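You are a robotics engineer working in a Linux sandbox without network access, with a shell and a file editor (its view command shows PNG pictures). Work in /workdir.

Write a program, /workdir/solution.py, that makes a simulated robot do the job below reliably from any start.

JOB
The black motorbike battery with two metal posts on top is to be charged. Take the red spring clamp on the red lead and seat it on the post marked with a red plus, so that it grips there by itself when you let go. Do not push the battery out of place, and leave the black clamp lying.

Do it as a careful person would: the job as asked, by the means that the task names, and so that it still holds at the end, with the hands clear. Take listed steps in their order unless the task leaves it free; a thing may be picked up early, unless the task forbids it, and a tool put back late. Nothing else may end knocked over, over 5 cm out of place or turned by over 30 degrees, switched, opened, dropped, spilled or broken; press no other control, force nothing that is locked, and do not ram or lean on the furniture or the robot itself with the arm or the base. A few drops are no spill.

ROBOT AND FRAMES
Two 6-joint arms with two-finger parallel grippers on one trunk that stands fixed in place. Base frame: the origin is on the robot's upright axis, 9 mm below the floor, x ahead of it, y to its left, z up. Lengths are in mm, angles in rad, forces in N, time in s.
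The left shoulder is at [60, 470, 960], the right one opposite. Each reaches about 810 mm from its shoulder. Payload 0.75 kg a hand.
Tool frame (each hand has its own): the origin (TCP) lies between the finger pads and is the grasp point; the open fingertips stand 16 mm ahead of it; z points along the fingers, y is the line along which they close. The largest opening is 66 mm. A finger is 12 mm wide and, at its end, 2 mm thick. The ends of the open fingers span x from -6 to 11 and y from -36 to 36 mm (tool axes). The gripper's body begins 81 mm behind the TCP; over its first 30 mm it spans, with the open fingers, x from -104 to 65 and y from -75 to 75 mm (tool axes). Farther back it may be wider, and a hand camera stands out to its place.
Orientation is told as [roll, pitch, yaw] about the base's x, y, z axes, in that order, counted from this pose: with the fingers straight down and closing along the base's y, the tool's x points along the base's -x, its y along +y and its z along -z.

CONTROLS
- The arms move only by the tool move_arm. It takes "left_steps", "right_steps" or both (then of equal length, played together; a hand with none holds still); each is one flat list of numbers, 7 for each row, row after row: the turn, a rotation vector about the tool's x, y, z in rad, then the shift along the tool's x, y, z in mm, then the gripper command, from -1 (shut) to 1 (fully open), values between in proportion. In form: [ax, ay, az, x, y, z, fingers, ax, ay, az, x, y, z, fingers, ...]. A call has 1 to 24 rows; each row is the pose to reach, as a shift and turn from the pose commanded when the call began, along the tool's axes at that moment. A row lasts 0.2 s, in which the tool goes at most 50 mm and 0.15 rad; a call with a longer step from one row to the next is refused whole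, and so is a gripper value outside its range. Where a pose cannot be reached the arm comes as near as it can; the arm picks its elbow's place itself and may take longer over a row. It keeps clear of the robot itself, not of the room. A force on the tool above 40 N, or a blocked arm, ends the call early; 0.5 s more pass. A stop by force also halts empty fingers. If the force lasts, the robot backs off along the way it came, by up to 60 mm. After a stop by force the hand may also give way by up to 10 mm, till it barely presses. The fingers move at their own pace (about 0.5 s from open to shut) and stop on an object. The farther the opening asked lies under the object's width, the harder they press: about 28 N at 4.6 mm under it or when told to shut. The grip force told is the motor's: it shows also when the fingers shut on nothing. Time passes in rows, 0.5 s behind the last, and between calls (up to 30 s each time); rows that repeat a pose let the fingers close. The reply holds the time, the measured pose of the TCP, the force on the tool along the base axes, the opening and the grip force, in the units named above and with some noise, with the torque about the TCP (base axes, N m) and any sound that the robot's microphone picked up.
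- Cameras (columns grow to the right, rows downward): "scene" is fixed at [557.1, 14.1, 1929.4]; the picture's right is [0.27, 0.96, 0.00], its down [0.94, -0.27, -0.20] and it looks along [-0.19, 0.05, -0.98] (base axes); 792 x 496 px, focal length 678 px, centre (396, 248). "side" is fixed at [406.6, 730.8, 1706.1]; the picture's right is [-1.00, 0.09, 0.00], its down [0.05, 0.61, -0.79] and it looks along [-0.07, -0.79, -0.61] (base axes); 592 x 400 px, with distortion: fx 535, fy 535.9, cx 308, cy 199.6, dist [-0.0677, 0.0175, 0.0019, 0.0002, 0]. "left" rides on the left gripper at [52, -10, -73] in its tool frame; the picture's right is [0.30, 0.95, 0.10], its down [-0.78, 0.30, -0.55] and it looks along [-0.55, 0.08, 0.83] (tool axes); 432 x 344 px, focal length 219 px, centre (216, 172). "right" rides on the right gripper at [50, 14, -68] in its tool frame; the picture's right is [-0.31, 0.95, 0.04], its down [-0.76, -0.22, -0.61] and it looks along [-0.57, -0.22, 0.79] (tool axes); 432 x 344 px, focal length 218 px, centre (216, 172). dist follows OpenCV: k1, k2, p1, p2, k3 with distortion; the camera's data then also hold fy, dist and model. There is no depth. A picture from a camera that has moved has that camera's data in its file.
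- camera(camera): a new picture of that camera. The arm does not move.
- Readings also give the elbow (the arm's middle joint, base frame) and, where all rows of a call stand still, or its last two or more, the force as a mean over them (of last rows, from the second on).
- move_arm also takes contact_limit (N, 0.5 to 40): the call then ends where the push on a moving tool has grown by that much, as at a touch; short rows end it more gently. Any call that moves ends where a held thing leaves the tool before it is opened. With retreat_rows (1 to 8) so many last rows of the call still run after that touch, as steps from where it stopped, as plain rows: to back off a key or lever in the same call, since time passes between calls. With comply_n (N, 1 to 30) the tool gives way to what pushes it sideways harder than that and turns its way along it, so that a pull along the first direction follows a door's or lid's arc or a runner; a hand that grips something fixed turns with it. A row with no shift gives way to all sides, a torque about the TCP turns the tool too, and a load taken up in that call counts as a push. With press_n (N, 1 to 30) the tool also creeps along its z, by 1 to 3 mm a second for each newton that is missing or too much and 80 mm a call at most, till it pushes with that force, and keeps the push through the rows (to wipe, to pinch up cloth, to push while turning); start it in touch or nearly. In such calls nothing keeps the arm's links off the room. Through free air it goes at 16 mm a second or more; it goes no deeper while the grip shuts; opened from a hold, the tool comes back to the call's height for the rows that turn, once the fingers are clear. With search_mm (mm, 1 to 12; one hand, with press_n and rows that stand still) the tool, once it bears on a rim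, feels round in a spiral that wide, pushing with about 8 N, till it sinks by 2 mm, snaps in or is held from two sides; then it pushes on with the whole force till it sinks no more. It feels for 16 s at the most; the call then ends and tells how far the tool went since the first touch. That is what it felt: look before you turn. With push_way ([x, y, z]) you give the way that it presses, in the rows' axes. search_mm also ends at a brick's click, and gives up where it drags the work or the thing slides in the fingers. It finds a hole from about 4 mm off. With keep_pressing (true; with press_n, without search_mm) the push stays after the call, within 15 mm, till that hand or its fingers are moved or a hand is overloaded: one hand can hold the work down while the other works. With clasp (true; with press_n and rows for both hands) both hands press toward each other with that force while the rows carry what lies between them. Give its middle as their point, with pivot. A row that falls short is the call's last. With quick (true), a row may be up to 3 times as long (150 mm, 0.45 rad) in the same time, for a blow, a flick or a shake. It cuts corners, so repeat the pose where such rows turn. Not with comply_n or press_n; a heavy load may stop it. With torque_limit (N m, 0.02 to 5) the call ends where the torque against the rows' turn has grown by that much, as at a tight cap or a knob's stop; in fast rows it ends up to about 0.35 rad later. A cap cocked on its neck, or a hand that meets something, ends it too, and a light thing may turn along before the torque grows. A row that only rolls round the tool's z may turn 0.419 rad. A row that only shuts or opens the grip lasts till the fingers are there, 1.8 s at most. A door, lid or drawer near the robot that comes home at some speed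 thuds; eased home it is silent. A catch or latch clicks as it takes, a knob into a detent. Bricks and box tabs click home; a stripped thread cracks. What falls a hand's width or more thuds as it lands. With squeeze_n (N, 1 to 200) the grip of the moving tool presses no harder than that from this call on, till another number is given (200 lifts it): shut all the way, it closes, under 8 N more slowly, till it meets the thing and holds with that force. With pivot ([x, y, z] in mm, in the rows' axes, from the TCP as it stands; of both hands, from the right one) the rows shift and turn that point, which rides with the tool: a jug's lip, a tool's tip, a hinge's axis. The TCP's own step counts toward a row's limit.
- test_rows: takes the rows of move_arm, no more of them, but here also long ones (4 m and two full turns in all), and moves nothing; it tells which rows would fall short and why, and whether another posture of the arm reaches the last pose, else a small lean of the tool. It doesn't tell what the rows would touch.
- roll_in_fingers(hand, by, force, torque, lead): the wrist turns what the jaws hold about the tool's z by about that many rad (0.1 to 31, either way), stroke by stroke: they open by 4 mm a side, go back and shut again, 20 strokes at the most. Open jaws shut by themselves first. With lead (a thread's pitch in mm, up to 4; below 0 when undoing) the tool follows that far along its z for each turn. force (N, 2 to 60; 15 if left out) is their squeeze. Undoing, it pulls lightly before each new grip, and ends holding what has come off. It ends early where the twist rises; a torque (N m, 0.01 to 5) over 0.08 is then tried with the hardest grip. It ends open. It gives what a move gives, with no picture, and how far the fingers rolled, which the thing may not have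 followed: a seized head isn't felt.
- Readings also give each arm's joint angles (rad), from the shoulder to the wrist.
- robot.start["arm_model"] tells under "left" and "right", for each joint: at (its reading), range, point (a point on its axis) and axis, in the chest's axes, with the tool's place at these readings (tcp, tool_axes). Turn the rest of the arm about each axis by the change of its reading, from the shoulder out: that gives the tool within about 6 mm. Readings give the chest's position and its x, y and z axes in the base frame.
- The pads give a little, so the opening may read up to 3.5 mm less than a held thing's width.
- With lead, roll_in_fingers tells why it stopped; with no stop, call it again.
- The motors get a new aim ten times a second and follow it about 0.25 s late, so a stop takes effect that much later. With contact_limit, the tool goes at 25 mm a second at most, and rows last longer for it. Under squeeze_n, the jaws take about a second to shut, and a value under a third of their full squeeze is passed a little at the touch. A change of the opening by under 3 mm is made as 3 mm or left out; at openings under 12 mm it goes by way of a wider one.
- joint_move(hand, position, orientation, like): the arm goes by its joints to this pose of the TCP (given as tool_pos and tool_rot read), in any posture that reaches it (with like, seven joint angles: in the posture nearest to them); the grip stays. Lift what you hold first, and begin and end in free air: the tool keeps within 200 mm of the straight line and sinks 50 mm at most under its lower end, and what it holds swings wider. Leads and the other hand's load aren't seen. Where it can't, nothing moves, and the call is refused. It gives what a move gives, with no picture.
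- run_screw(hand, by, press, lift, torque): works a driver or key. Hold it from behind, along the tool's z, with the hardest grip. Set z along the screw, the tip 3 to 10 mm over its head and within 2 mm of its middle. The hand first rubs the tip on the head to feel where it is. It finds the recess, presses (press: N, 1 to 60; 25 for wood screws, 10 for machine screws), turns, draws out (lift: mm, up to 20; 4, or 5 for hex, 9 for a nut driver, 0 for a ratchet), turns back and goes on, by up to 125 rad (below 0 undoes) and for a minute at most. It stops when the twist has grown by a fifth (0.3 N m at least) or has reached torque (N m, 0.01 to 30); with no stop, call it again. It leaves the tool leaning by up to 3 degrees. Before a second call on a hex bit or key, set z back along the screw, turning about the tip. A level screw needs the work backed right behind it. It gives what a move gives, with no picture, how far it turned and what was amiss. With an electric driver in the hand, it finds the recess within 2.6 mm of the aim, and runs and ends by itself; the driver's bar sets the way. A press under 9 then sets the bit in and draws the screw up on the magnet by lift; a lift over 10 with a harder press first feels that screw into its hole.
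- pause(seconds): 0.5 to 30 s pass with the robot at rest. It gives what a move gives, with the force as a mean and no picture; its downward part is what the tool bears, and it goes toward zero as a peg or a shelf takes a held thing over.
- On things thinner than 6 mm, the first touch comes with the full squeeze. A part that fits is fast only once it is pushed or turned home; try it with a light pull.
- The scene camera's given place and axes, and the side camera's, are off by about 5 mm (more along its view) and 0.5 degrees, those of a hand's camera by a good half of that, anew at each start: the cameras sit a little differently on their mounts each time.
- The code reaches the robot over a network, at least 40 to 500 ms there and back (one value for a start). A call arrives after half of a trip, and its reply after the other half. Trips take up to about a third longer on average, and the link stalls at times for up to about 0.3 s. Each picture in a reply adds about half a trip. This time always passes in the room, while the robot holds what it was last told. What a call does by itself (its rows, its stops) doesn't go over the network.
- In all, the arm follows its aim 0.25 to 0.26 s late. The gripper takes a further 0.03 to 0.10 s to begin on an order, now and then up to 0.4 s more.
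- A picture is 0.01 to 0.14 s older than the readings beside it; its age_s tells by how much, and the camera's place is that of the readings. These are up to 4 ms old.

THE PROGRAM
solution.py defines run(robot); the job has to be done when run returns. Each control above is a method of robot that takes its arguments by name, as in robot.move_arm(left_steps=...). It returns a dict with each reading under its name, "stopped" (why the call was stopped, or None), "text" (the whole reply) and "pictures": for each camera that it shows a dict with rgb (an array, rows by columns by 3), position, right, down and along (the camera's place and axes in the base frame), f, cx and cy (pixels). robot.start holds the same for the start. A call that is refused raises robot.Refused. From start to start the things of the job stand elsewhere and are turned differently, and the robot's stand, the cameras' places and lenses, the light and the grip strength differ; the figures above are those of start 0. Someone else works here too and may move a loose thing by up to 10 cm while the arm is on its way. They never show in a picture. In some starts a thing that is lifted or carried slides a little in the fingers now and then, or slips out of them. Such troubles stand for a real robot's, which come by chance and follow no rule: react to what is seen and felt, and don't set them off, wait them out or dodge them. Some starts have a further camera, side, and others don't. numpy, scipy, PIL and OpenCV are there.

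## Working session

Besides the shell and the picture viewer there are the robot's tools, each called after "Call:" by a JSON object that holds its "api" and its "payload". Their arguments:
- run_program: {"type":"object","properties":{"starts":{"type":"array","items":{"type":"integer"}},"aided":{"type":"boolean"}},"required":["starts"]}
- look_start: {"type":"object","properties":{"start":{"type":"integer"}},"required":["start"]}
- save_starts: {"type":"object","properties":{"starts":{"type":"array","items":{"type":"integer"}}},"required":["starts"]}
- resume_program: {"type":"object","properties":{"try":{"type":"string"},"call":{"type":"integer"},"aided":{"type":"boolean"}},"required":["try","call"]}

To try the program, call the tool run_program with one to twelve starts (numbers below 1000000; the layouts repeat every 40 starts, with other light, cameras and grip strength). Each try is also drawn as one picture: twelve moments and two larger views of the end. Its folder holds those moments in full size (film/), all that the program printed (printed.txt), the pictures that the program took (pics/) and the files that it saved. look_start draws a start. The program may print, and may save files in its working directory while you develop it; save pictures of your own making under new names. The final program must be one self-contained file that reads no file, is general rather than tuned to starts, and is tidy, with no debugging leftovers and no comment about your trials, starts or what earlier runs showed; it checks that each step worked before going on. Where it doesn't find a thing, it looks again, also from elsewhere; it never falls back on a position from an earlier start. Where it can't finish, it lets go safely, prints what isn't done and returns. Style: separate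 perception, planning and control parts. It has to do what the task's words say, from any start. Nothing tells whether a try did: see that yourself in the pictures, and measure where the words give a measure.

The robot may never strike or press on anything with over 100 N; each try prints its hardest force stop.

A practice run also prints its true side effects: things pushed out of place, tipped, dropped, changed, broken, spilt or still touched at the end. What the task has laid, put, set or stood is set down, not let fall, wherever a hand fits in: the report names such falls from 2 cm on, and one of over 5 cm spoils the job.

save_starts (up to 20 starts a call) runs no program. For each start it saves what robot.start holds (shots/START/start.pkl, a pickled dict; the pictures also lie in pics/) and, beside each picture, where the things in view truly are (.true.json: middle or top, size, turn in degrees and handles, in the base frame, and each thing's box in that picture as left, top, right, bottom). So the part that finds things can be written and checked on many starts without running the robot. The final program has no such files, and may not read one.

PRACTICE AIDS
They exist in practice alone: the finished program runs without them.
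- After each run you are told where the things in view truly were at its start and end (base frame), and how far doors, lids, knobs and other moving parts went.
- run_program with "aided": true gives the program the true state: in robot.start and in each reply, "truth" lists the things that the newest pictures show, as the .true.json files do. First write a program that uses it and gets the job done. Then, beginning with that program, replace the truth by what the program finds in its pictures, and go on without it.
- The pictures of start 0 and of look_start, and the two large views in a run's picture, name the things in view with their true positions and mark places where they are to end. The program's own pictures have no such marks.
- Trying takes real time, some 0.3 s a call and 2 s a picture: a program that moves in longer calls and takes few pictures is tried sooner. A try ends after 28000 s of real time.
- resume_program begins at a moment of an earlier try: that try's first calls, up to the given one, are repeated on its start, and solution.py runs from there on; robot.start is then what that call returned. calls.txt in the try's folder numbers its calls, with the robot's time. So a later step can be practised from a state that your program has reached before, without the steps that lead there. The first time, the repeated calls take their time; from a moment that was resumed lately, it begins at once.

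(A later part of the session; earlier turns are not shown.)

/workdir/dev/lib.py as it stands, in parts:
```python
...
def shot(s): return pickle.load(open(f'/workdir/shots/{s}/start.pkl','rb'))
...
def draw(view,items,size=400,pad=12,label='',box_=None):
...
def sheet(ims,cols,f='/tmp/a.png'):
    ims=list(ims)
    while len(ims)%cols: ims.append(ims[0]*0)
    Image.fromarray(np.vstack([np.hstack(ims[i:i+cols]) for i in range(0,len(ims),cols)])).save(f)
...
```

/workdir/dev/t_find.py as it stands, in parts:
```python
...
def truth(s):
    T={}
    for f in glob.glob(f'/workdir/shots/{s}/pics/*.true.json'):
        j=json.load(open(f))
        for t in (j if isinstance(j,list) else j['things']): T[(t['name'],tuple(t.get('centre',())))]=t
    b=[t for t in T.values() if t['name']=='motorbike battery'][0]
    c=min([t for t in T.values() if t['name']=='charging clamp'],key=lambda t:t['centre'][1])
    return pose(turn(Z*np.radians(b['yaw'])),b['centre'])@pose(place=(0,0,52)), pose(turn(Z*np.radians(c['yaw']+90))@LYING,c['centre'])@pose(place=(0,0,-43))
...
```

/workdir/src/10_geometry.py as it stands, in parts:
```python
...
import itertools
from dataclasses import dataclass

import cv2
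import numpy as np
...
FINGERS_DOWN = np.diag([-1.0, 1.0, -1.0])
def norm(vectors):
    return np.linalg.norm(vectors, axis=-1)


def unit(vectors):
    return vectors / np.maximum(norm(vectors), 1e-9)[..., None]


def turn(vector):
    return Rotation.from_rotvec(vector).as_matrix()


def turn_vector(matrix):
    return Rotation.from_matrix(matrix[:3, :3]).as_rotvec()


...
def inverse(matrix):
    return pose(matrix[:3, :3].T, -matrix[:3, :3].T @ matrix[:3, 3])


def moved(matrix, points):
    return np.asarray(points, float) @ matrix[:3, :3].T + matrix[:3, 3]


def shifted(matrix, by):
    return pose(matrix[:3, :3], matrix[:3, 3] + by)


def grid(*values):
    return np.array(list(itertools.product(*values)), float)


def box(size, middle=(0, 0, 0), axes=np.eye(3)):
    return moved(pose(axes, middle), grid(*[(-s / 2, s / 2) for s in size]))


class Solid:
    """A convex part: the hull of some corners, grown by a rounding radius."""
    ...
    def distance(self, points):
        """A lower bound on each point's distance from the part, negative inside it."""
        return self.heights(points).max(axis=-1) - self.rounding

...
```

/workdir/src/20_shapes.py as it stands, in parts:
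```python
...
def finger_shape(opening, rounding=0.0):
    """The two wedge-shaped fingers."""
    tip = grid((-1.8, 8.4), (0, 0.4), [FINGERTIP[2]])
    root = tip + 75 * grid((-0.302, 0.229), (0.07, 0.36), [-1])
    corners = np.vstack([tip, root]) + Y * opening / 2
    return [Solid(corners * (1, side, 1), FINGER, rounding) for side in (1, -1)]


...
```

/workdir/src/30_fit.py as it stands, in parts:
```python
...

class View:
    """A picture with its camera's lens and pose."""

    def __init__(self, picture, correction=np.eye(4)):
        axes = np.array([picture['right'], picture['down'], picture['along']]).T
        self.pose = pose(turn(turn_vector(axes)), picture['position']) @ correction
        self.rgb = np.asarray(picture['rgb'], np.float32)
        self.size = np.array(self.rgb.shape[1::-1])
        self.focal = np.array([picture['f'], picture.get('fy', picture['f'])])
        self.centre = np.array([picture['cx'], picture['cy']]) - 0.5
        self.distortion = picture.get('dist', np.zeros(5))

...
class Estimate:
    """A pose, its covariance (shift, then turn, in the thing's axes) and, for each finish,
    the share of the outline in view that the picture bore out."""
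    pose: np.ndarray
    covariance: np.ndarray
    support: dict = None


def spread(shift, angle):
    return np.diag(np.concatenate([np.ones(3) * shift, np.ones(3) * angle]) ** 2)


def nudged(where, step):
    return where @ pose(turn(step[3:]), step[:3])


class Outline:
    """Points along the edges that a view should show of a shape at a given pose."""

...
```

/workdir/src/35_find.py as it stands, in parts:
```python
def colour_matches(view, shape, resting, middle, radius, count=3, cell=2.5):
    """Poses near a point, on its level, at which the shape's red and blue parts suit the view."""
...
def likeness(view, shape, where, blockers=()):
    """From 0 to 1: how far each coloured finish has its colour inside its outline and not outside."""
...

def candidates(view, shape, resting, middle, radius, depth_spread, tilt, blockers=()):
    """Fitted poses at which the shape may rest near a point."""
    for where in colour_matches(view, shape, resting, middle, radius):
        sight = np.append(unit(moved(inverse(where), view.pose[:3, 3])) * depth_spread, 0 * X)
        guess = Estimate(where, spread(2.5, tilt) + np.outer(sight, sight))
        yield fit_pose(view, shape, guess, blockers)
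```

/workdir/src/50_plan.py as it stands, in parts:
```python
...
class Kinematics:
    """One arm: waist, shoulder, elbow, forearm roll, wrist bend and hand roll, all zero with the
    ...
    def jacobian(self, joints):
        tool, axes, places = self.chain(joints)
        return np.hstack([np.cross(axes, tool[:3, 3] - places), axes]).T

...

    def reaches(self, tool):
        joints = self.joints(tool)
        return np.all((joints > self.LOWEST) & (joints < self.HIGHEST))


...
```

View /tmp/a.png

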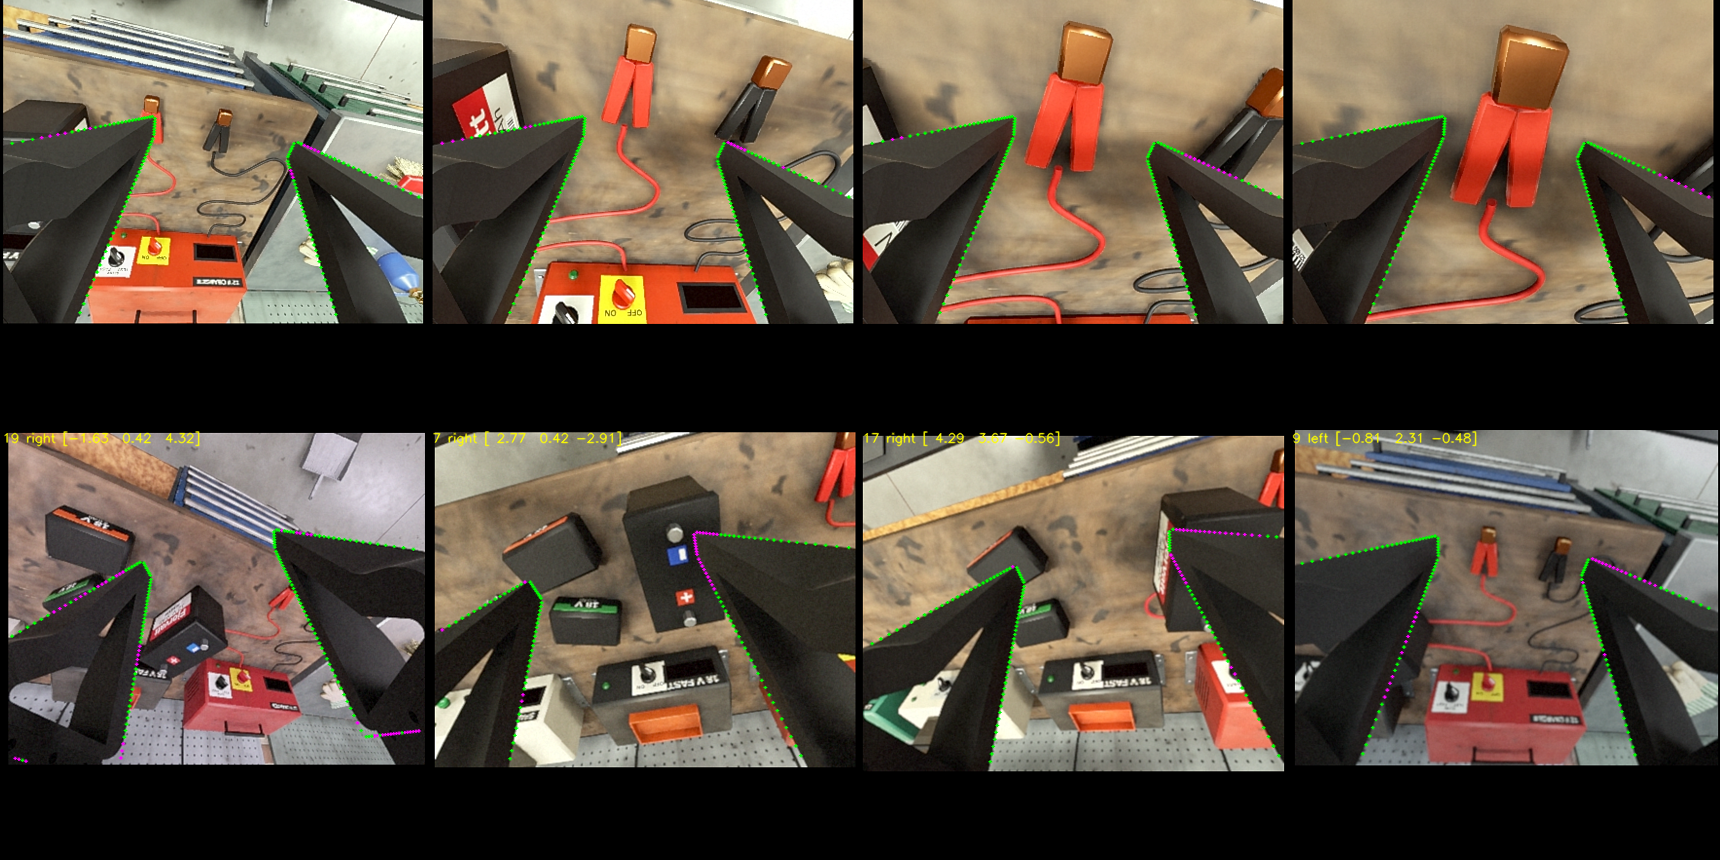

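```bash
cd /workdir && python - <<'EOF'
s=open('src/30_fit.py').read()
s=s.replace("def __init__(self, picture, correction=np.eye(4)):","def __init__(self, picture):").replace("picture['position']) @ correction","picture['position'])")
s=s.replace('''    support: dict = None

''','''    support: dict = None

    def placed(self, where):
        return Estimate(where @ self.pose, self.covariance, self.support)

    def loosened(self, shift, angle, frame):
        """The estimate after an unknown small shift and turn of a frame that carries it."""
        local = inverse(self.pose) @ frame
        axes, lever = local[:3, :3], np.cross(np.eye(3), local[:3, 3])
        carry = np.block([[axes, lever @ axes], [0 * axes, axes]])
        return Estimate(self.pose, self.covariance + carry @ spread(shift, angle) @ carry.T)

''',1)
open('src/30_fit.py','w').write(s)
s=open('src/35_find.py').read()
s=s[:s.index("def candidates")]+'''def quality(view, shape, estimate, blockers=()):
    support = np.mean(list(estimate.support.values()))
    return (support + likeness(view, shape, estimate.pose, blockers)) / 2


def best_fit(view, shape, poses, depth_spread, turn_spread, blockers):
    """The best of the fits that begin at these poses, or None where none is convincing."""
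    best, bar = None, CONVINCING
    for where in poses:
        sight = np.append(unit(moved(inverse(where), view.pose[:3, 3])) * depth_spread, 0 * X)
        guess = Estimate(where, spread(2.5, turn_spread) + np.outer(sight, sight))
        estimate = fit_pose(view, shape, guess, blockers)
        merit = quality(view, shape, estimate, blockers)
        if merit > bar:
            best, bar = estimate, merit
    return best


def find_battery(view, middle, radius, slant=0.02, blockers=()):
    """Look for the battery with its lid about level with a point; the view may be off by slant."""
    poses = colour_matches(view, BATTERY, np.eye(3), middle, radius)
    depth_spread = 0.035 * norm(middle - view.pose[:3, 3]) + 100 * slant
    return best_fit(view, BATTERY, poses, depth_spread, (slant, slant, 0.06), blockers)


def find_clamp(view, middle, radius, blockers=()):
    """Look for the red clamp lying about level with a point."""
    poses = colour_matches(view, CLAMP, LYING, middle, radius)
    return best_fit(view, CLAMP, poses, 12, 0.06, blockers)


class HandCamera:
    """A hand's camera. How it sits on its bracket is taken from the look of the open fingers."""

    def __init__(self, robot, arm):
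        self.robot, self.arm = robot, arm
        view = View(robot.start['pictures'][arm.side])
        self.given_mount = self.mount = inverse(arm.tool) @ view.pose
        self.trust = 0.5
        self.calibrate(view, arm.tool)

    def calibrate(self, view, tool):
        fingers = fit_pose(view, finger_shape(self.arm.opening), Estimate(tool, spread(3, 0.005)))
        if fingers.support[FINGER] > self.trust:
            self.trust, self.mount = fingers.support[FINGER], inverse(fingers.pose) @ view.pose

    def look(self):
        """A new view, the tool's pose in it and the fingers that stand in its way."""
        view = take_view(self.robot, self.arm.side)
        tool = view.pose @ inverse(self.given_mount)
        if self.trust < 0.9 and self.arm.opening > FULL_OPENING - 3:
            self.calibrate(view, tool)
        view.pose = tool @ self.mount
        return view, tool, placed(finger_shape(self.arm.opening, 0.5), tool)


def take_view(robot, camera):
    return View(robot.camera(camera=camera)['pictures'][camera])


class Track:
    """A thing at rest, followed through a hand's views. The arm's readings drift against the
    room as it moves, so the thing's pose is kept as the latest readings would have it."""

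    def __init__(self, shape, estimate, tool):
        self.shape, self.estimate, self.tool = shape, estimate, tool

    @property
    def pose(self):
        return self.estimate.pose

    def update(self, view, tool, blockers):
        step = inverse(self.tool) @ tool
        way, swing = norm(step[:3, 3]), norm(turn_vector(step))
        guess = self.estimate.loosened(0.8 + 0.04 * way + 5 * swing,
                                       0.006 + 0.0001 * way + 0.04 * swing, tool)
        self.estimate, self.tool = fit_pose(view, self.shape, guess, blockers), tool
        return self.estimate


'''
open('src/35_find.py','w').write(s)
s=open('src/30_fit.py').read()
s=s.replace("\n\nclass View","\nCONVINCING = 0.55\n\n\nclass View",1).replace("=====\n\n\nCONV","=====\n\nCONV")
open('src/30_fit.py','w').write(s)

s=open('src/50_plan.py').read()
s=s[:s.index("    def reaches")]+'''    def strain(self, tool):
        """A cost that grows as elbow or wrist straighten; infinite out of reach."""
        joints = self.joints(tool)
        if np.any((joints < self.LOWEST) | (joints > self.HIGHEST)):
            return np.inf
        return 6 * max(0, 0.9 - joints[2]) ** 2 + 8 * max(0, 0.6 - joints[4]) ** 2

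    def drawn_in(self, tool, elbow=0.5):
        """The pose, shifted level towards the shoulder if the elbow would be straighter than this."""
        wrist = tool[:3, 3] - self.palm * tool[:3, 2] - self.shoulder
        reach = (self.upper + self.fore) * np.cos(elbow / 2)
        excess = norm(wrist[:2]) - np.sqrt(max(reach**2 - wrist[2] ** 2, 0))
        return shifted(tool, -max(excess, 0) * unit(wrist * (1, 1, 0)))

    def aloft(self, waist=0.0, radius=240.0):
        """A pose with the fingers pointing down, well above the work."""
        return pose(turn(Z * waist), self.shoulder) @ pose(FINGERS_DOWN, (radius, 0, 215))


@lru_cache
def hand_points(opening):
    """Points on the hand's surface, in the tool frame: fingers, rail, camera, bracket and wrist."""
    def span(low, high):
        return np.linspace(low, high, 2 + int(abs(high - low) // 15))
    finger = finger_shape(opening)[0].corners
    half = np.vstack([np.linspace(finger[:4], finger[4:], 7).reshape(-1, 3),
                      grid(span(-25, 26), span(opening / 2, opening / 2 + 30), [-70]),
                      grid(span(-34, 34), span(0, 35), (-81, -108)),
                      grid(span(-27, 27), [55], (-81, -108)),
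                      grid(span(-20, 20), [75], (-81, -95, -108)),
                      grid(span(40, 66), span(0, 28), (-63, -85)),
                      grid(span(-112, -35), span(0, 23), (-82, -135)),
                      grid(span(-32, 32), span(0, 34), span(-125, -215))])
    return np.vstack([half, half * (1, -1, 1)])


def clearance(points, obstacles):
    return min(obstacle.distance(points).min() for obstacle in obstacles)


def crowding(tool, opening, obstacles):
    """A cost that grows as the hand nears an obstacle; infinite where they might touch."""
    room = clearance(moved(tool, hand_points(opening)), obstacles)
    return 0.01 * max(0, 18 - room) ** 2 if room > 5 else np.inf


def cheapest(options):
    """The (cost, choice) pair of least cost."""
    return min(options, key=lambda option: option[0], default=(np.inf, None))


def route(kinematics, start, goal, points, obstacles):
    """Joint postures from start to goal, the shoulder raised as the carried points need it."""
    @lru_cache
    def risk(begin, end):
        rooms = [clearance(moved(kinematics.tool(joints), points), obstacles)
                 for joints in np.linspace(begin, end, 20)]
        return 0.1 * norm(np.subtract(end, begin)) * np.mean(np.maximum(45 - np.array(rooms), 0) ** 2)

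    options = []
    for first, last in grid(*[(0, 0.1, 0.2, 0.32, 0.5)] * 2):
        stops = [start, start - first * np.eye(6)[1], goal - last * np.eye(6)[1], goal]
        risks = [risk(tuple(begin), tuple(end)) for begin, end in zip(stops, stops[1:])]
        options.append((first + last + sum(risks), stops[1:]))
    return cheapest(options)[1]


@dataclass(frozen=True)
class Grasp:
    """A pinch across the clamp's jaw or handles. The fingers come from the clamp's x side, point
    towards its jaw by tilt, and lean about its length."""
    on_jaw: bool
    tilt: float
    lean: float = 0.0

    @property
    def opening(self):
        return 42.0 if self.on_jaw else 60.0

    @property
    def pose(self):
        """The tool's pose in the clamp's frame."""
        axes = turn(Z * self.lean) @ turn(-Y * self.tilt) @ np.array([-Z, -Y, -X]).T
        underside, along = (-JAW_THICKNESS / 2, 9.5 - 13 * self.tilt) if self.on_jaw else (-7, 52)
        height = underside + 1 + abs(np.sin(self.lean)) * self.opening / 2
        return pose(axes, np.array([height, height * np.tan(self.lean), along]) - axes @ FINGERTIP)

    def fits(self, opening):
        return JAW_WIDTH - 3 < opening < JAW_WIDTH + 1 if self.on_jaw else 29 < opening < 44


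def pick_up_options(kinematics, clamp, obstacles, on_jaw, tilt):
    for lean in np.linspace(-0.4, 0.4, 9):
        grasp = Grasp(on_jaw, tilt, lean)
        tool = clamp @ grasp.pose
        cost = kinematics.strain(tool) + (10 if on_jaw else 30) * lean**2
        if cost < np.inf:
            yield cost + crowding(tool, grasp.opening, obstacles), grasp


def on_post(battery, yaw, height=0.0):
    """The pose of the clamp standing upright on the plus post, or this far above it."""
    return battery @ pose(turn(Z * yaw), POST_TOP + Z * height)


def plan_seat(kinematics, held, battery):
    """The cost and yaw of the best way to stand a clamp, held at this pose, on the post."""
    obstacles = placed([part for part in BATTERY if part.distance(POST_TOP) > 2], battery)
    options = []
    for yaw in np.arange(72) * np.pi / 36:
        tool = on_post(battery, yaw) @ inverse(held)
        cost = 2 * kinematics.strain(tool)
        if cost < np.inf:
            bend = kinematics.joints(tool)[4]
            options.append((cost + crowding(tool, JAW_WIDTH, obstacles) + 0.1 * bend, yaw))
    return cheapest(options)


def plan_direct(kinematics, clamp, battery):
    """The cost and grasp for one arm to pick the clamp up by its jaw and seat it."""
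    options = []
    for tilt in np.linspace(0, 0.45, 7):
        cost, grasp = cheapest(pick_up_options(kinematics, clamp, placed(BATTERY, battery), True, tilt))
        if cost < np.inf:
            cost += plan_seat(kinematics, inverse(Grasp(True, tilt).pose), battery)[0]
            options.append((cost + 2 * (tilt - 0.3) ** 2, grasp))
    return cheapest(options)


'''
open('src/50_plan.py','w').write(s)
s=open('src/10_geometry.py').read()
s=s.replace("from dataclasses import dataclass\n","from dataclasses import dataclass\nfrom functools import lru_cache\n")
open('src/10_geometry.py','w').write(s)
EOF
cat > src/70_control.py <<'EOF'
# ==================================================================================================
# Control
# ==================================================================================================


class Setback(Exception):
    """A step did not work out."""


class Arm:
    """Moves one arm. Its joints are soft and stick, so exact poses are always entered from the
    same side, with the command set off by what the readings show to be missing."""
    STIFFNESS = np.array([150, 145, 300, 50, 50, 20]) * 1000.0  # N mm / rad
    STICKING = np.array([0.012, 0.045, 0.025, 0.015, 0.015, 0.015])

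    def __init__(self, robot, side):
        self.robot, self.side = robot, side
        self.kinematics = Kinematics(robot.start, side)
        self.readings = robot.start
        self.command = self.tool
        self.fingers = 1.0
        self.offset = np.zeros(6)
        self.heard = ''
        self.camera = HandCamera(robot, self)

    @property
    def tool(self):
        axes = Rotation.from_euler('xyz', self.readings[self.side + '_tool_rot']).as_matrix()
        return pose(axes @ FINGERS_DOWN, self.readings[self.side + '_tool_pos'])

    @property
    def opening(self):
        return self.readings[self.side + '_finger_gap']

    @property
    def force(self):
        latest = self.readings[self.side + '_force']
        return np.array(self.readings.get(self.side + '_mean force', latest))

    def play(self, tools):
        """Command one pose a row."""
        for first in range(0, len(tools), 24):
            batch = tools[first:first + 24]
            steps = [inverse(self.command) @ tool for tool in batch]
            rows = np.ravel([[*turn_vector(step), *step[:3, 3], self.fingers] for step in steps])
            try:
                self.readings = self.robot.move_arm(**{self.side + '_steps': rows.tolist()})
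            except self.robot.Refused as refusal:
                raise Setback(f'the {self.side} arm refused a move: {refusal}') from refusal
            self.heard += str(self.readings.get('heard', ''))
            self.command = batch[-1]
            lag = inverse(self.command) @ self.tool
            if self.readings['stopped'] or norm(lag[:3, 3]) > 120 or norm(turn_vector(lag)) > 0.4:
                self.command = self.tool
                raise Setback(f"the {self.side} arm: {self.readings['stopped'] or 'fell short'}")

    def glide(self, *postures, pace=25.0, rest=1):
        """Go through joint postures, at most pace mm a row, and rest for some rows."""
        here, path = self.kinematics.joints(self.command), []
        for there in postures:
            rates = np.array([self.kinematics.jacobian(joints) @ (there - here)
                              for joints in np.linspace(here, there, 5)])
            rows = max(norm(rates[:, :3]).max() / pace, norm(rates[:, 3:]).max() / 0.1)
            path.extend(np.linspace(here, there, int(rows) + 2)[1:])
            here = there
        self.play([self.kinematics.tool(joints) for joints in path + [here] * rest])

    def posture(self, tool):
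        joints = self.kinematics.joints(tool)
        if np.any((joints < Kinematics.LOWEST - 0.1) | (joints > Kinematics.HIGHEST + 0.04)):
            raise Setback(f'the {self.side} arm cannot reach there')
        return joints

    def settle(self, tool, tolerance):
        """Come down on a pose, again and again until the readings are within tolerance of it."""
        goal = self.posture(tool)
        upward = np.linalg.solve(self.kinematics.jacobian(goal), np.append(Z, 0 * Z))
        run_up = 12 * upward + np.where(upward > -1e-9, 1, -1) * self.STICKING
        for _ in range(4):
            aim = goal + self.offset
            self.glide(aim + run_up, aim + run_up, aim, pace=10)
            missing = goal - self.kinematics.joints(self.tool)
            self.offset = np.clip(self.offset + missing, -0.06, 0.06)
            if norm(self.tool[:3, 3] - tool[:3, 3]) < tolerance:
                break

    def press(self, tool, force):
        """From settled just above a pose, bear on what is there with about this force."""
        goal = self.posture(tool)
        give = force @ self.kinematics.jacobian(goal)[:3] / self.STIFFNESS
        self.glide(goal + self.offset + give, pace=4, rest=3)

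    def set_opening(self, opening):
        self.fingers = 2 * opening / FULL_OPENING - 1
        self.play([self.command] * 4)


EOF
cat > src/90_job.py <<'EOF'
# ==================================================================================================
# The job
# ==================================================================================================


class Job:
    ATTEMPTS = 3

    def __init__(self, robot):
        self.robot = robot
        self.arms = [Arm(robot, side) for side in ('left', 'right')]
        self.battery = self.clamp = None
        self.held = {}

    # ---- Getting about ----

    def obstacles(self, arm):
        found = [Solid(moved(other.tool, hand_points(FULL_OPENING)))
                 for other in self.arms if other is not arm]
        if self.battery is not None:
            bench = box((4000, 4000, 1000), self.battery[:3, 3] - Z * (BATTERY_HEIGHT + 500))
            found += [Solid(bench), *placed(BATTERY, self.battery)]
        return found

    def travel(self, arm, tool):
        points = hand_points(FULL_OPENING)
        if arm in self.held:
            points = np.vstack([points, *[moved(self.held[arm].pose, part.corners) for part in CLAMP]])
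        start = arm.kinematics.joints(arm.command)
        arm.glide(*route(arm.kinematics, start, arm.posture(tool), points, self.obstacles(arm)))

    def park(self):
        for arm in self.arms:
            if norm(arm.tool[:3, 3] - arm.kinematics.aloft()[:3, 3]) > 40:
                self.travel(arm, arm.kinematics.aloft())

    # ---- Looking ----

    def fixed_views(self):
        return (take_view(self.robot, camera) for camera in ('scene', 'side')
                if camera in self.robot.start['pictures'])

    def survey(self):
        self.park()
        middle = np.add(self.robot.start['chest position'], (450, 0, 40))
        battery = clamp = None
        for view in self.fixed_views():
            battery = battery or find_battery(view, middle, 850)
            if battery:
                clamp = find_clamp(view, battery.pose[:3, 3] + Z * (9 - BATTERY_HEIGHT), 600)
            if clamp:
                self.battery, self.clamp = battery.pose, clamp.pose
                return
        raise Setback('not found')

    # ---- Steps ----

    def pick_up(self, arm, grasp):
        self.travel(arm, arm.kinematics.drawn_in(shifted(self.clamp @ grasp.pose, Z * 150)))
        view, tool, fingers = arm.camera.look()
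        found = find_clamp(view, self.clamp[:3, 3], 180, fingers)
        if not found:
            raise Setback('the clamp is not where it was')
        track = Track(CLAMP, found, tool)
        arm.set_opening(grasp.opening)
        for height, tolerance in ((70, 20), (25, 2), (0, 3), (0, 2), (0, 2)):
            target = shifted(track.pose @ grasp.pose, Z * height)
            arm.settle(arm.kinematics.drawn_in(target) if height > 50 else target, tolerance)
            view, tool, fingers = arm.camera.look()
            if quality(view, CLAMP, track.update(view, tool, fingers), fingers) < CONVINCING:
                raise Setback('lost sight of the clamp')
            miss = moved(inverse(track.pose) @ tool, FINGERTIP) - moved(grasp.pose, FINGERTIP)
            print('miss', miss)
            if np.all(np.abs(miss) < (2.5, 4, 1.5)):
                break
        arm.set_opening(0)
        self.held[arm] = track.estimate.placed(inverse(tool))
        self.look_at_held(arm, 2.0, 0.05 + abs(grasp.lean) / 2)
        if not grasp.fits(arm.opening):
            raise Setback('the fingers did not close on the clamp as meant')

    def look_at_held(self, arm, shift=1.0, angle=0.03):
        view, tool, fingers = arm.camera.look()
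        if arm.opening < JAW_WIDTH / 2:
            raise Setback('the clamp slipped out')
        guess = self.held[arm].placed(tool).loosened(shift, angle, tool)
        clamp = fit_pose(view, CLAMP, guess, fingers)
        self.held[arm] = clamp.placed(inverse(tool))
        print('held tip', moved(inverse(self.held[arm].pose), FINGERTIP), turn_vector(inverse(self.held[arm].pose) @ inverse(Grasp(True, 0).pose)), quality(view, CLAMP, clamp, fingers))
        return view, tool, fingers + placed(CLAMP, clamp.pose)

    def seat(self, arm):
        kinematics = arm.kinematics
        self.travel(arm, kinematics.drawn_in(shifted(arm.tool, Z * 170)))
        self.look_at_held(arm, 3, 0.08)
        cost, yaw = plan_seat(kinematics, self.held[arm].pose, self.battery)
        print('seat cost', cost, yaw)
        if cost == np.inf:
            raise Setback('the post cannot be reached with this hold')

        def over_post(battery, height, short=0.0, nod=0.0):
            clamp = on_post(battery, yaw, height) @ pose(turn(-Y * nod), X * short)
            return clamp @ inverse(self.held[arm].pose)

        self.travel(arm, kinematics.drawn_in(over_post(self.battery, 75, 70 - 35 * np.cos(yaw), 0.55)))
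        view, tool, blockers = self.look_at_held(arm, 3, 0.08)
        found = find_battery(view, self.battery[:3, 3], 180, 0.06, blockers)
        if not found:
            raise Setback('the battery is not where it was')
        track = Track(BATTERY, found, tool)
        for stage, tolerance in (((40, 30, 0.28), 20), ((22, 5, 0.05), 6), ((10,), 2)):
            arm.settle(kinematics.drawn_in(over_post(track.pose, *stage), 0.3), tolerance)
            track.update(*self.look_at_held(arm))
        for off in OFFSETS:
            for _ in range(4):
                arm.settle(over_post(track.pose, 5) @ pose(place=off), 0.8)
                track.update(*self.look_at_held(arm))
                miss = (inverse(on_post(track.pose, yaw)) @ track.tool @ self.held[arm].pose)[:3, 3]
                print('seat miss', miss)
                miss = (inverse(on_post(track.pose, yaw)) @ track.tool @ pose(place=-np.array(off)) @ self.held[arm].pose)[:3, 3]
                if norm(miss[:2]) < 1.0:
                    break
            contact, down = over_post(track.pose, 0) @ pose(place=off), -track.pose[:3, 2]
            arm.heard = ''
            force = 0
            while 'snap' not in arm.heard and force < 35 and norm(arm.force) < 33:
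                force += np.clip(0.7 * (35 - norm(arm.force)), 1, 6)
                arm.press(contact, down * force)
            print('RESULT', off, force, arm.force, arm.heard)
            arm.camera.look()
            arm.press(contact, 0 * down)
            if 'snap' in arm.heard:
                return
        raise Setback('the clamp did not snap on')

    def let_go(self, arm):
        arm.set_opening(FULL_OPENING)
        self.held.pop(arm, None)
        back = shifted(arm.tool, -70 * arm.tool[:3, 2] + 20 * Z)
        arm.glide(arm.kinematics.joints(arm.kinematics.drawn_in(back)), pace=10)

    def attempt(self):
        self.survey()
        plans = [(arm, *plan_direct(arm.kinematics, self.clamp, self.battery)) for arm in self.arms]
        print([(a.side, c, g) for a, c, g in plans])
        cost, (arm, grasp) = cheapest((cost, (arm, grasp)) for arm, cost, grasp in plans)
        if cost == np.inf:
            raise Setback('no plan')
        self.pick_up(arm, grasp)
        self.seat(arm)
        self.let_go(arm)
        self.park()

    def run(self):
        for _ in range(self.ATTEMPTS):
            try:
                self.attempt()
                print('done')
                return
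            except Setback as setback:
                print('Setback:', setback)
                for arm in list(self.held):
                    self.let_go(arm)


OFFSETS = [(0, 0, 0)] * 2


def run(robot):
    Job(robot).run()
EOF
cat > dev/tail.py <<'EOF'


# ---------------------------------------------------------------- development only
import pickle, time, traceback
np.set_printoptions(precision=2, suppress=True, linewidth=200)
_run, _fit = run, fit_pose
FITS = []
def fit_pose(view, shape, guess, blockers=()):
    e = _fit(view, shape, guess, blockers)
    name = 'clamp' if shape is CLAMP else 'battery' if shape is BATTERY else 'fingers'
    d = inverse(guess.pose) @ e.pose
    FITS.append(dict(n=len(LOG) - 1, pic=view.pic, cam=view.pose.copy(), name=name, guess=(guess.pose, guess.covariance), pose=e.pose, cov=e.covariance, support=list(e.support.values()),
                     blockers=[(b.corners, b.rounding) for b in blockers]))
    print(f'      fit{len(FITS) - 1}', name, e.pose[:3, 3].round(1), 'd', d[:3, 3].round(1), (turn_vector(d) * 57.3).round(1), 'S', np.array(list(e.support.values())))
    return e
_vinit = View.__init__
def _vi(self, picture):
    _vinit(self, picture); self.pic = picture
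View.__init__ = _vi
LOG = []
class Proxy:
    def __init__(s, robot):
        s.r = robot; s.start = robot.start; s.Refused = robot.Refused; LOG.append(('start', robot.start))
    def move_arm(s, **kw):
        r = s.r.move_arm(**kw); LOG.append(('move', r)); h = 'left' if 'left_steps' in kw else 'right'
        who = [f.name for f in traceback.extract_stack()][-5:-2]
        print(len(LOG) - 1, h[0], '>'.join(w for w in who if w != 'glide'), r['clock'], r[h + '_tool_pos'], 'e,w', round(r[h + '_joint angles'][3] - .197, 2), r[h + '_joint angles'][5], 'F', r.get(h + '_mean force', r[h + '_force']), 'gap', r[h + '_finger_gap'], r['stopped'] or '', r.get('heard', ''))
        return r
    def camera(s, **kw):
        r = s.r.camera(**kw); LOG.append(('cam', r))
        print(len(LOG) - 1, 'cam', kw['camera'], *[(t['centre'], t['yaw'], t['tilt']) for t in r.get('truth', []) if t['name'] in ('charging clamp', 'motorbike battery') and (t['name'][0] == 'm' or t['centre'][2] > 915)])
        return r
    def __getattr__(s, k): return getattr(s.r, k)
def run(robot):
    try: _run(Proxy(robot))
    finally:
        print('cpu', time.process_time())
        pickle.dump((LOG, FITS), open('log2.pkl', 'wb'))
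EOF
cat > build.sh <<'EOF'
#!/bin/sh
cd /workdir
cat src/[0-9]*.py > solution.py
for f in "$@"; do cat dev/$f.py >> solution.py; done
python -m py_compile solution.py
EOF
chmod +x build.sh; ./build.sh tail
cat > dev/fits.py <<'EOF'
exec(open('/workdir/dev/lib.py').read())
SH={'clamp':CLAMP,'battery':BATTERY,'fingers':finger_shape(66)}
def log2(n): return pickle.load(open(glob.glob(f'/workdir/runs/{n}/log2.pkl')[0],'rb'))
def case(f):
    v=View(f['pic']);v.pose=f['cam']
    return v,SH[f['name']],Estimate(*f['guess']),[Solid(c,None,r) for c,r in f['blockers']]
if __name__=='__main__':
    L,F=log2(sys.argv[1]);sel=eval(sys.argv[2]) if len(sys.argv)>2 else range(len(F))
    by={}
    for k in sel:
        if k<len(F) and F[k]['name']!='fingers': by.setdefault(id(F[k]['pic']),[]).append(k)
    ims=[]
    for ks in by.values():
        v=case(F[ks[0]])[0]
        ims.append(draw(v,[(SH[F[k]['name']],F[k]['pose'],case(F[k])[3]) for k in ks],int(sys.argv[3]) if len(sys.argv)>3 else 360,label=f"{F[ks[0]]['n']} fit{ks}"))
    sheet(ims[:30],5)
EOF
cd dev && cat > t_plan3.py <<'EOF'
__name__='x';exec(open('t_find.py').read())
for s in range(20):
    d=shot(s);B,C=truth(s);t=time.time();row=[]
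    for h in ('left','right'):
        k=Kinematics(d,h);c,g=plan_direct(k,C,B)
        row.append(f"{h} {c:.2f} "+(f't{g.tilt:.2f} l{g.lean:.1f}' if g else '')+f" seat {min(plan_seat(k,inverse(Grasp(True,t).pose),B)[0] for t in (.15,.3)):.2f} handles "+str(min((round(float(c),2),t,round(float(g.lean),1)) for t in (-.6,-.4,-.2,0,.2) for c,g in [*pick_up_options(k,C,placed(BATTERY,B),False,t),(np.inf,Grasp(0,0))])))
    print(s,' | '.join(row),round(time.time()-t,1))
EOF
python t_plan3.py
```

```text
0 left 0.64 t0.15 l-0.1 seat 0.36 handles (0.0, -0.6, 0.0) | right 2.77 t0.07 l0.3 seat 0.16 handles (0.71, -0.6, 0.1) 0.2
1 left inf  seat inf handles (inf, -0.6, 0.0) | right 0.09 t0.22 l0.0 seat 0.10 handles (0.0, -0.6, 0.0) 0.2
2 left 0.08 t0.22 l0.0 seat 0.10 handles (0.0, -0.6, 0.0) | right inf  seat 0.10 handles (inf, -0.6, 0.0) 0.2
3 left 0.08 t0.22 l0.0 seat 0.10 handles (0.0, -0.6, 0.0) | right 3.74 t0.00 l0.4 seat 0.10 handles (3.33, -0.6, 0.2) 0.2
4 left 0.23 t0.22 l-0.1 seat 0.10 handles (0.0, -0.6, 0.0) | right inf  seat 0.10 handles (inf, -0.6, 0.0) 0.2
5 left 0.13 t0.22 l0.0 seat 0.14 handles (0.0, -0.6, 0.0) | right inf  seat 0.11 handles (inf, -0.6, 0.0) 0.2
6 left 1.59 t0.07 l-0.3 seat 0.10 handles (1.69, -0.6, -0.2) | right inf  seat 0.10 handles (inf, -0.6, 0.0) 0.2
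7 left 0.09 t0.22 l0.0 seat 0.10 handles (0.0, -0.6, 0.0) | right inf  seat 0.10 handles (inf, -0.6, 0.0) 0.2
8 left 0.48 t0.07 l0.0 seat 0.10 handles (0.0, -0.6, 0.0) | right inf  seat 0.11 handles (6.01, -0.6, 0.3) 0.2
9 left 0.08 t0.22 l0.0 seat 0.10 handles (0.0, -0.6, 0.0) | right inf  seat inf handles (inf, -0.6, 0.0) 0.2
10 left 2.58 t0.07 l-0.2 seat 1.59 handles (0.0, -0.6, 0.0) | right inf  seat 0.10 handles (inf, -0.6, 0.0) 0.1
11 left 0.99 t0.15 l-0.1 seat 0.72 handles (0.0, -0.6, 0.0) | right inf  seat 0.10 handles (5.95, -0.6, 0.4) 0.2
12 left 0.08 t0.22 l0.0 seat 0.10 handles (0.0, -0.6, 0.0) | right 1.87 t0.07 l0.3 seat 0.10 handles (0.6, -0.6, 0.1) 0.3
13 left 0.46 t0.07 l-0.1 seat 0.10 handles (0.0, -0.6, 0.0) | right 1.46 t0.00 l0.1 seat 0.10 handles (0.03, -0.6, 0.0) 0.2
14 left 0.08 t0.22 l0.0 seat 0.10 handles (0.0, -0.6, 0.0) | right inf  seat 0.10 handles (inf, -0.6, 0.0) 0.2
15 left 0.12 t0.22 l0.0 seat 0.14 handles (0.0, -0.6, 0.0) | right inf  seat 0.10 handles (inf, -0.6, 0.0) 0.2
16 left 0.08 t0.22 l0.0 seat 0.10 handles (0.0, -0.6, 0.0) | right inf  seat 0.20 handles (inf, -0.6, 0.0) 0.2
17 left 1.51 t0.38 l-0.3 seat 0.10 handles (2.7, 0.2, -0.3) | right inf  seat 0.10 handles (inf, -0.6, 0.0) 0.2
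18 left inf t0.00 l-0.1 seat inf handles (0.0, -0.6, 0.0) | right inf  seat 0.10 handles (inf, -0.6, 0.0) 0.1
19 left inf  seat inf handles (inf, -0.6, 0.0) | right 1.19 t0.15 l0.2 seat 0.10 handles (0.03, -0.6, 0.0) 0.2
```

Call:
{"api": "run_program", "payload": {"starts": [3,2], "aided": true}}

```text
start 3: the program ran to its end; ended at 134 s after 60 calls; force stops 0; side effects: none; picture: runs/015_start3/film.png
truly, at the start (base frame, mm): charging clamp middle [335.0, 133.0, 878.0], turned -87.0 degrees; motorbike battery middle [475.0, -102.0, 938.0], turned 159.0 degrees; battery pack middle [380.0, -256.0, 896.0], turned -97.0 degrees; charging clamp middle [329.0, 253.0, 878.0], turned -87.0 degrees; red charging lead middle [506.0, 97.0, 874.0]; battery pack middle [497.0, -256.0, 896.0], turned -97.0 degrees; charger mode dial middle [613.0, 110.0, 956.0], turned to 0.0 degrees (shut 0.0, open 90.0); black charging lead middle [463.0, 331.0, 874.0]; battery charger switch middle [609.0, 183.0, 928.0], turned to 0.0 degrees (shut 0.0, open 90.0); tool pack charger switch middle [627.0, -167.0, 928.0], turned to 0.0 degrees (shut 0.0, open 90.0); clean spark plug middle [440.0, -438.0, 880.0], turned 55.0 degrees
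truly, at the end (base frame, mm): charging clamp middle [424.0, -82.0, 1050.0], turned -114.0 degrees; motorbike battery middle [474.0, -102.0, 938.0], turned 159.0 degrees; clean spark plug middle [440.0, -438.0, 880.0], turned 55.0 degrees; sooty spark plug middle [439.0, -567.0, 880.0], turned 4.0 degrees; battery pack middle [380.0, -256.0, 896.0], turned -97.0 degrees; black charging lead middle [463.0, 331.0, 874.0]; charging clamp middle [329.0, 253.0, 878.0], turned -87.0 degrees; battery pack middle [497.0, -256.0, 896.0], turned -97.0 degrees; spark plug tester switch middle [647.0, -536.0, 928.0], turned to 0.0 degrees (shut 0.0, open 90.0)
truly, parts that move: charger mode dial turns from 0 (shut) to 90 (open) degrees: 0 at the start, 0 to 0 on the way, 0 at the end; battery charger switch turns from 0 (shut) to 90 (open) degrees: 0 at the start, 0 to 0 on the way, 0 at the end; tool pack charger switch turns from 0 (shut) to 90 (open) degrees: 0 at the start, 0 to 0 on the way, 0 at the end; spark plug tester switch turns from 0 (shut) to 90 (open) degrees: 0 at the start, 0 to 0 on the way, 0 at the end; electrics bench first drawer slides from 0 (shut) to 440 (open) mm: 0 at the start, 0 to 0 on the way, 0 at the end; electrics bench second drawer slides from 0 (shut) to 440 (open) mm: 0 at the start, 0 to 0 on the way, 0 at the end; electrics bench third drawer slides from 0 (shut) to 440 (open) mm: 47.8 at the start, 47.8 to 47.8 on the way, 47.8 at the end
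1] gap 20.9  
44 l seat>settle 93.0 [422.3, -72.7, 1022.5] e,w 1.19 0.723 F [2.3, -3.0, 5.3] gap 20.9  
45 cam left ([424.0, -82.0, 1056.0], -117.0, 1) ([474.0, -102.0, 938.0], 159.0, 0)
      fit34 clamp [ 429.7  -75.9 1009.8] d [ 0.2  0.3 -0.1] [ 0.3  0.4 -2.1] S [0.96 0.66]
held tip [-7.25  1.14  6.61] [ 0.   -0.17 -0.06] 0.7881787330316742
      fit35 battery [478.4 -94.9 987.8] d [ 1.   0.3 -0.3] [ 0.1 -0.3  0.2] S [0.78 0.81 0.   0.  ]
seat miss [-1.11 -0.45  4.86]
46 l seat>settle 96.3 [421.6, -73.2, 1021.4] e,w 1.16 0.759 F [2.8, -0.1, 4.9] gap 20.9  
47 l seat>settle 99.6 [420.4, -73.6, 1023.8] e,w 1.15 0.763 F [2.4, -4.2, 4.9] gap 20.9  
48 l seat>settle 102.6 [421.1, -72.9, 1022.6] e,w 1.16 0.761 F [1.1, 0.8, 3.3] gap 20.9  
49 cam left ([423.0, -82.0, 1053.0], -115.0, 1) ([474.0, -102.0, 938.0], 159.0, 0)
      fit36 clamp [ 428.6  -75.9 1006.6] d [-0.3 -0.1 -3.2] [-0.1  1.1 -0.8] S [0.93 0.76]
held tip [-7.13  1.11  9.65] [ 0.01 -0.19 -0.05] 0.8096076458752515
      fit37 battery [476.3 -94.9 987.6] d [ 2.   0.7 -0.3] [-0.   0.1 -0.1] S [0.94 0.87 0.   0.4 ]
seat miss [-2.13 -0.77  2.06]
50 l seat>settle 106.1 [419.6, -72.9, 1026.3] e,w 1.14 0.778 F [1.9, -2.1, 4.7] gap 20.9  
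51 cam left ([422.0, -82.0, 1056.0], -114.0, 1) ([474.0, -102.0, 938.0], 159.0, 0)
      fit38 clamp [ 426.9  -75.9 1010.2] d [-0.1  0.  -0.1] [ 0.   0.2 -0.5] S [0.93 0.75]
held tip [-7.12  1.03  9.69] [ 0.01 -0.2  -0.04] 0.8060865191146882
      fit39 battery [476.8 -95.  987.9] d [-0.4 -0.1  0.3] [-0.   0.1  0.2] S [0.95 0.74 1.   0.83]
seat miss [-0.07 -0.19  5.45]
52 l seat>press 109.1 [420.8, -72.6, 1020.9] e,w 1.14 0.78 F [4.64, -5.65, 12.24] gap 20.9  
53 l seat>press 111.5 [420.8, -72.7, 1020.6] e,w 1.14 0.78 F [-1.5, 8.43, 18.07] gap 20.9  
54 l seat>press 113.9 [421.5, -73.1, 1019.6] e,w 1.14 0.773 F [1.75, 2.26, 28.81] gap 20.9  snap
RESULT (0, 0, 0) 18.0 [ 1.75  2.26 28.81] snap
55 cam left ([424.0, -82.0, 1050.0], -114.0, 0) ([474.0, -102.0, 938.0], 159.0, 0)
56 l seat>press 118.9 [421.3, -73.1, 1019.7] e,w 1.13 0.777 F [2.88, -0.42, 3.52] gap 20.9  
57 l attempt>let_go>set_opening 121.2 [421.3, -73.1, 1019.7] e,w 1.13 0.777 F [-1.22, 5.12, 0.02] gap 65.5  
58 l attempt>let_go 123.5 [360.2, -50.4, 1041.0] e,w 1.32 0.876 F [7.0, -19.1, -3.9] gap 65.5  
59 l park>travel 129.3 [462.4, 353.0, 1113.5] e,w 1.33 1.442 F [6.7, -4.9, -1.2] gap 65.5  
60 l park>travel 134.3 [302.0, 473.2, 1170.3] e,w 1.33 1.946 F [5.17, -0.81, -0.64] gap 65.5  
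done
cpu 11.275943151

start 2: the program ran to its end; ended at 184 s after 85 calls; force stops 0; side effects: clamp red was dropped, not set down; picture: runs/015_start2/film.png
truly, at the start (base frame, mm): charging clamp middle [419.0, 142.0, 894.0], turned -90.0 degrees; motorbike battery middle [487.0, 5.0, 954.0], turned -174.0 degrees; charging clamp middle [420.0, 262.0, 894.0], turned -90.0 degrees; clean spark plug middle [466.0, -519.0, 895.0], turned 45.0 degrees; battery pack middle [442.0, -259.0, 912.0], turned -86.0 degrees; sooty spark plug middle [545.0, -560.0, 895.0], turned 20.0 degrees; black charging lead middle [577.0, 340.0, 890.0]; battery pack middle [571.0, -272.0, 912.0], turned -89.0 degrees; red charging lead middle [623.0, 91.0, 890.0]; spark plug tester switch middle [689.0, -545.0, 943.0], turned to 0.0 degrees (shut 0.0, open 90.0)
truly, at the end (base frame, mm): charging clamp middle [331.0, 68.0, 547.0], turned 16.0 degrees; motorbike battery middle [487.0, 5.0, 954.0], turned -174.0 degrees; clean spark plug middle [466.0, -519.0, 895.0], turned 45.0 degrees; battery pack middle [432.0, -264.0, 912.0], turned -78.0 degrees; charging clamp middle [420.0, 262.0, 894.0], turned -90.0 degrees; sooty spark plug middle [545.0, -560.0, 895.0], turned 20.0 degrees; hand brush middle [454.0, 781.0, 925.0], turned -95.0 degrees; black charging lead middle [577.0, 340.0, 890.0]; battery pack middle [571.0, -272.0, 912.0], turned -89.0 degrees
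truly, parts that move: spark plug tester switch turns from 0 (shut) to 90 (open) degrees: 0 at the start, 0 to 0 on the way, 0 at the end; charger mode dial turns from 0 (shut) to 90 (open) degrees: 0 at the start, 0 to 0 on the way, 0 at the end; battery charger switch turns from 0 (shut) to 90 (open) degrees: 0 at the start, 0 to 0 on the way, 0 at the end; electrics bench first drawer slides from 0 (shut) to 440 (open) mm: 0 at the start, 0 to 0 on the way, -0 at the end; electrics bench second drawer slides from 0 (shut) to 440 (open) mm: 0 at the start, 0 to 0 on the way, 0 at the end; tool pack charger switch turns from 0 (shut) to 90 (open) degrees: 0 at the start, 0 to 0 on the way, 0 at the end; electrics bench third drawer slides from 0 (shut) to 440 (open) mm: 0 at the start, 0 to 0 on the way, 0 at the end; spark plug tester hood turns from 0 (shut) to 100 (open) degrees: -0 at the start, -0 to -0 on the way, -0 at the end
, 11.4, 13.8] gap 41.6  
73 cam right ([487.0, 5.0, 954.0], -174.0, 0)
      fit45 clamp [ 498.5 -212.8  894.6] d [-0.   0.   0.1] [0.  0.1 0.1] S [0.86 0.72]
miss [-0.12 -0.74  0.78]
74 r attempt>pick_up>set_opening 160.6 [502.4, -199.4, 901.9] e,w 0.74 1.593 F [-2.38, -1.22, 6.39] gap 21.1  
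75 cam right ([487.0, 5.0, 954.0], -174.0, 0)
      fit46 clamp [ 499.1 -212.5  892.4] d [-2.  -0.7  1. ] [ 0.9  0.7 -3.3] S [0.84 0.71]
held tip [-6.22 -0.26  7.29] [-0.01 -0.17  0.05] 0.7792650482208181
76 r seat>travel 163.9 [465.5, -224.2, 1051.8] e,w 0.5 2.021 F [-2.7, -2.42, -10.61] gap 21.1  
77 cam right ([471.0, -193.0, 1043.0], 172.0, 96) ([487.0, 5.0, 954.0], -174.0, 0)
      fit47 clamp [ 462.  -237.7 1043.4] d [ 0.2 -0.  -0.1] [-0.3  0.2 -0.8] S [0.92 0.69]
held tip [-6.47 -0.36  7.4 ] [-0.01 -0.17  0.07] 0.8109668109668109
seat cost 0.12682526673943903 0.17453292519943295
78 r seat>travel 169.3 [391.4, -1.5, 1096.8] e,w 0.95 1.086 F [9.99, 21.8, 6.43] gap 21.1  
79 cam right ([408.0, 16.0, 1124.0], 114.0, 34) ([487.0, 5.0, 954.0], -174.0, 0)
      fit48 clamp [ 391.6   -1.5 1080.3] d [-0.2  0.1  0.2] [-0.1  0.   1.9] S [0.97 0.79]
held tip [-6.25 -0.31  7.19] [-0.01 -0.17  0.03] 0.8012138343864317
      fit49 battery [ 479.1   20.8 1016.1] d [-5.3 10.7  4.3] [6.6 3.3 4.6] S [0.11 0.41 0.18 0.37]
Setback: the battery is not where it was
80 r run>let_go>set_opening 171.4 [391.0, -1.5, 1098.9] e,w 0.95 1.079 F [10.45, 22.8, 7.4] gap 65.5  thud
81 r run>let_go 173.6 [344.8, -12.5, 1144.9] e,w 0.88 1.276 F [-0.3, -5.2, -10.2] gap 65.5  
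82 r park>travel 179.3 [356.5, -425.5, 1169.2] e,w 1.23 1.826 F [12.5, 4.2, 9.6] gap 65.5  
83 r park>travel 181.4 [304.9, -469.1, 1173.6] e,w 1.31 1.948 F [11.87, 1.44, 9.69] gap 65.5  
84 cam scene ([487.0, 5.0, 954.0], -174.0, 0)
      fit50 battery [ 476.1   10.  1011.8] d [ 1.5 -0.2 11.7] [-0.2 -0.6 -1.4] S [1.   0.72 1.   1.  ]
      fit51 clamp [739.8 186.9 900.2] d [-0.7 -0.7 -1.2] [-0.3  0.1  0.1] S [0.5  0.29]
      fit52 clamp [754.3 150.  899.9] d [-0.9 -0.7  0.2] [-0.4 -0.4 -0.6] S [0.36 0.4 ]
      fit53 clamp [674.9 145.5 900.9] d [0.3 3.  2.3] [-3.6  1.3  0.4] S [0.19 0.29]
85 cam side ([487.0, 5.0, 954.0], -174.0, 0)
      fit54 clamp [817.3 320.7 901.3] d [ 0.4  1.2 -0.8] [-1.2  0.8  0.5] S [0.33 0.37]
      fit55 clamp [701.8 130.1 902. ] d [1.3 2.6 1.5] [-0.9 -0.6 -0.4] S [0.45 0.24]
      fit56 clamp [786.1  98.1 899.9] d [-0.9  0.5 -0.1] [-1.   0.5  0. ] S [0.2  0.13]
Setback: not found
cpu 15.447775479
```

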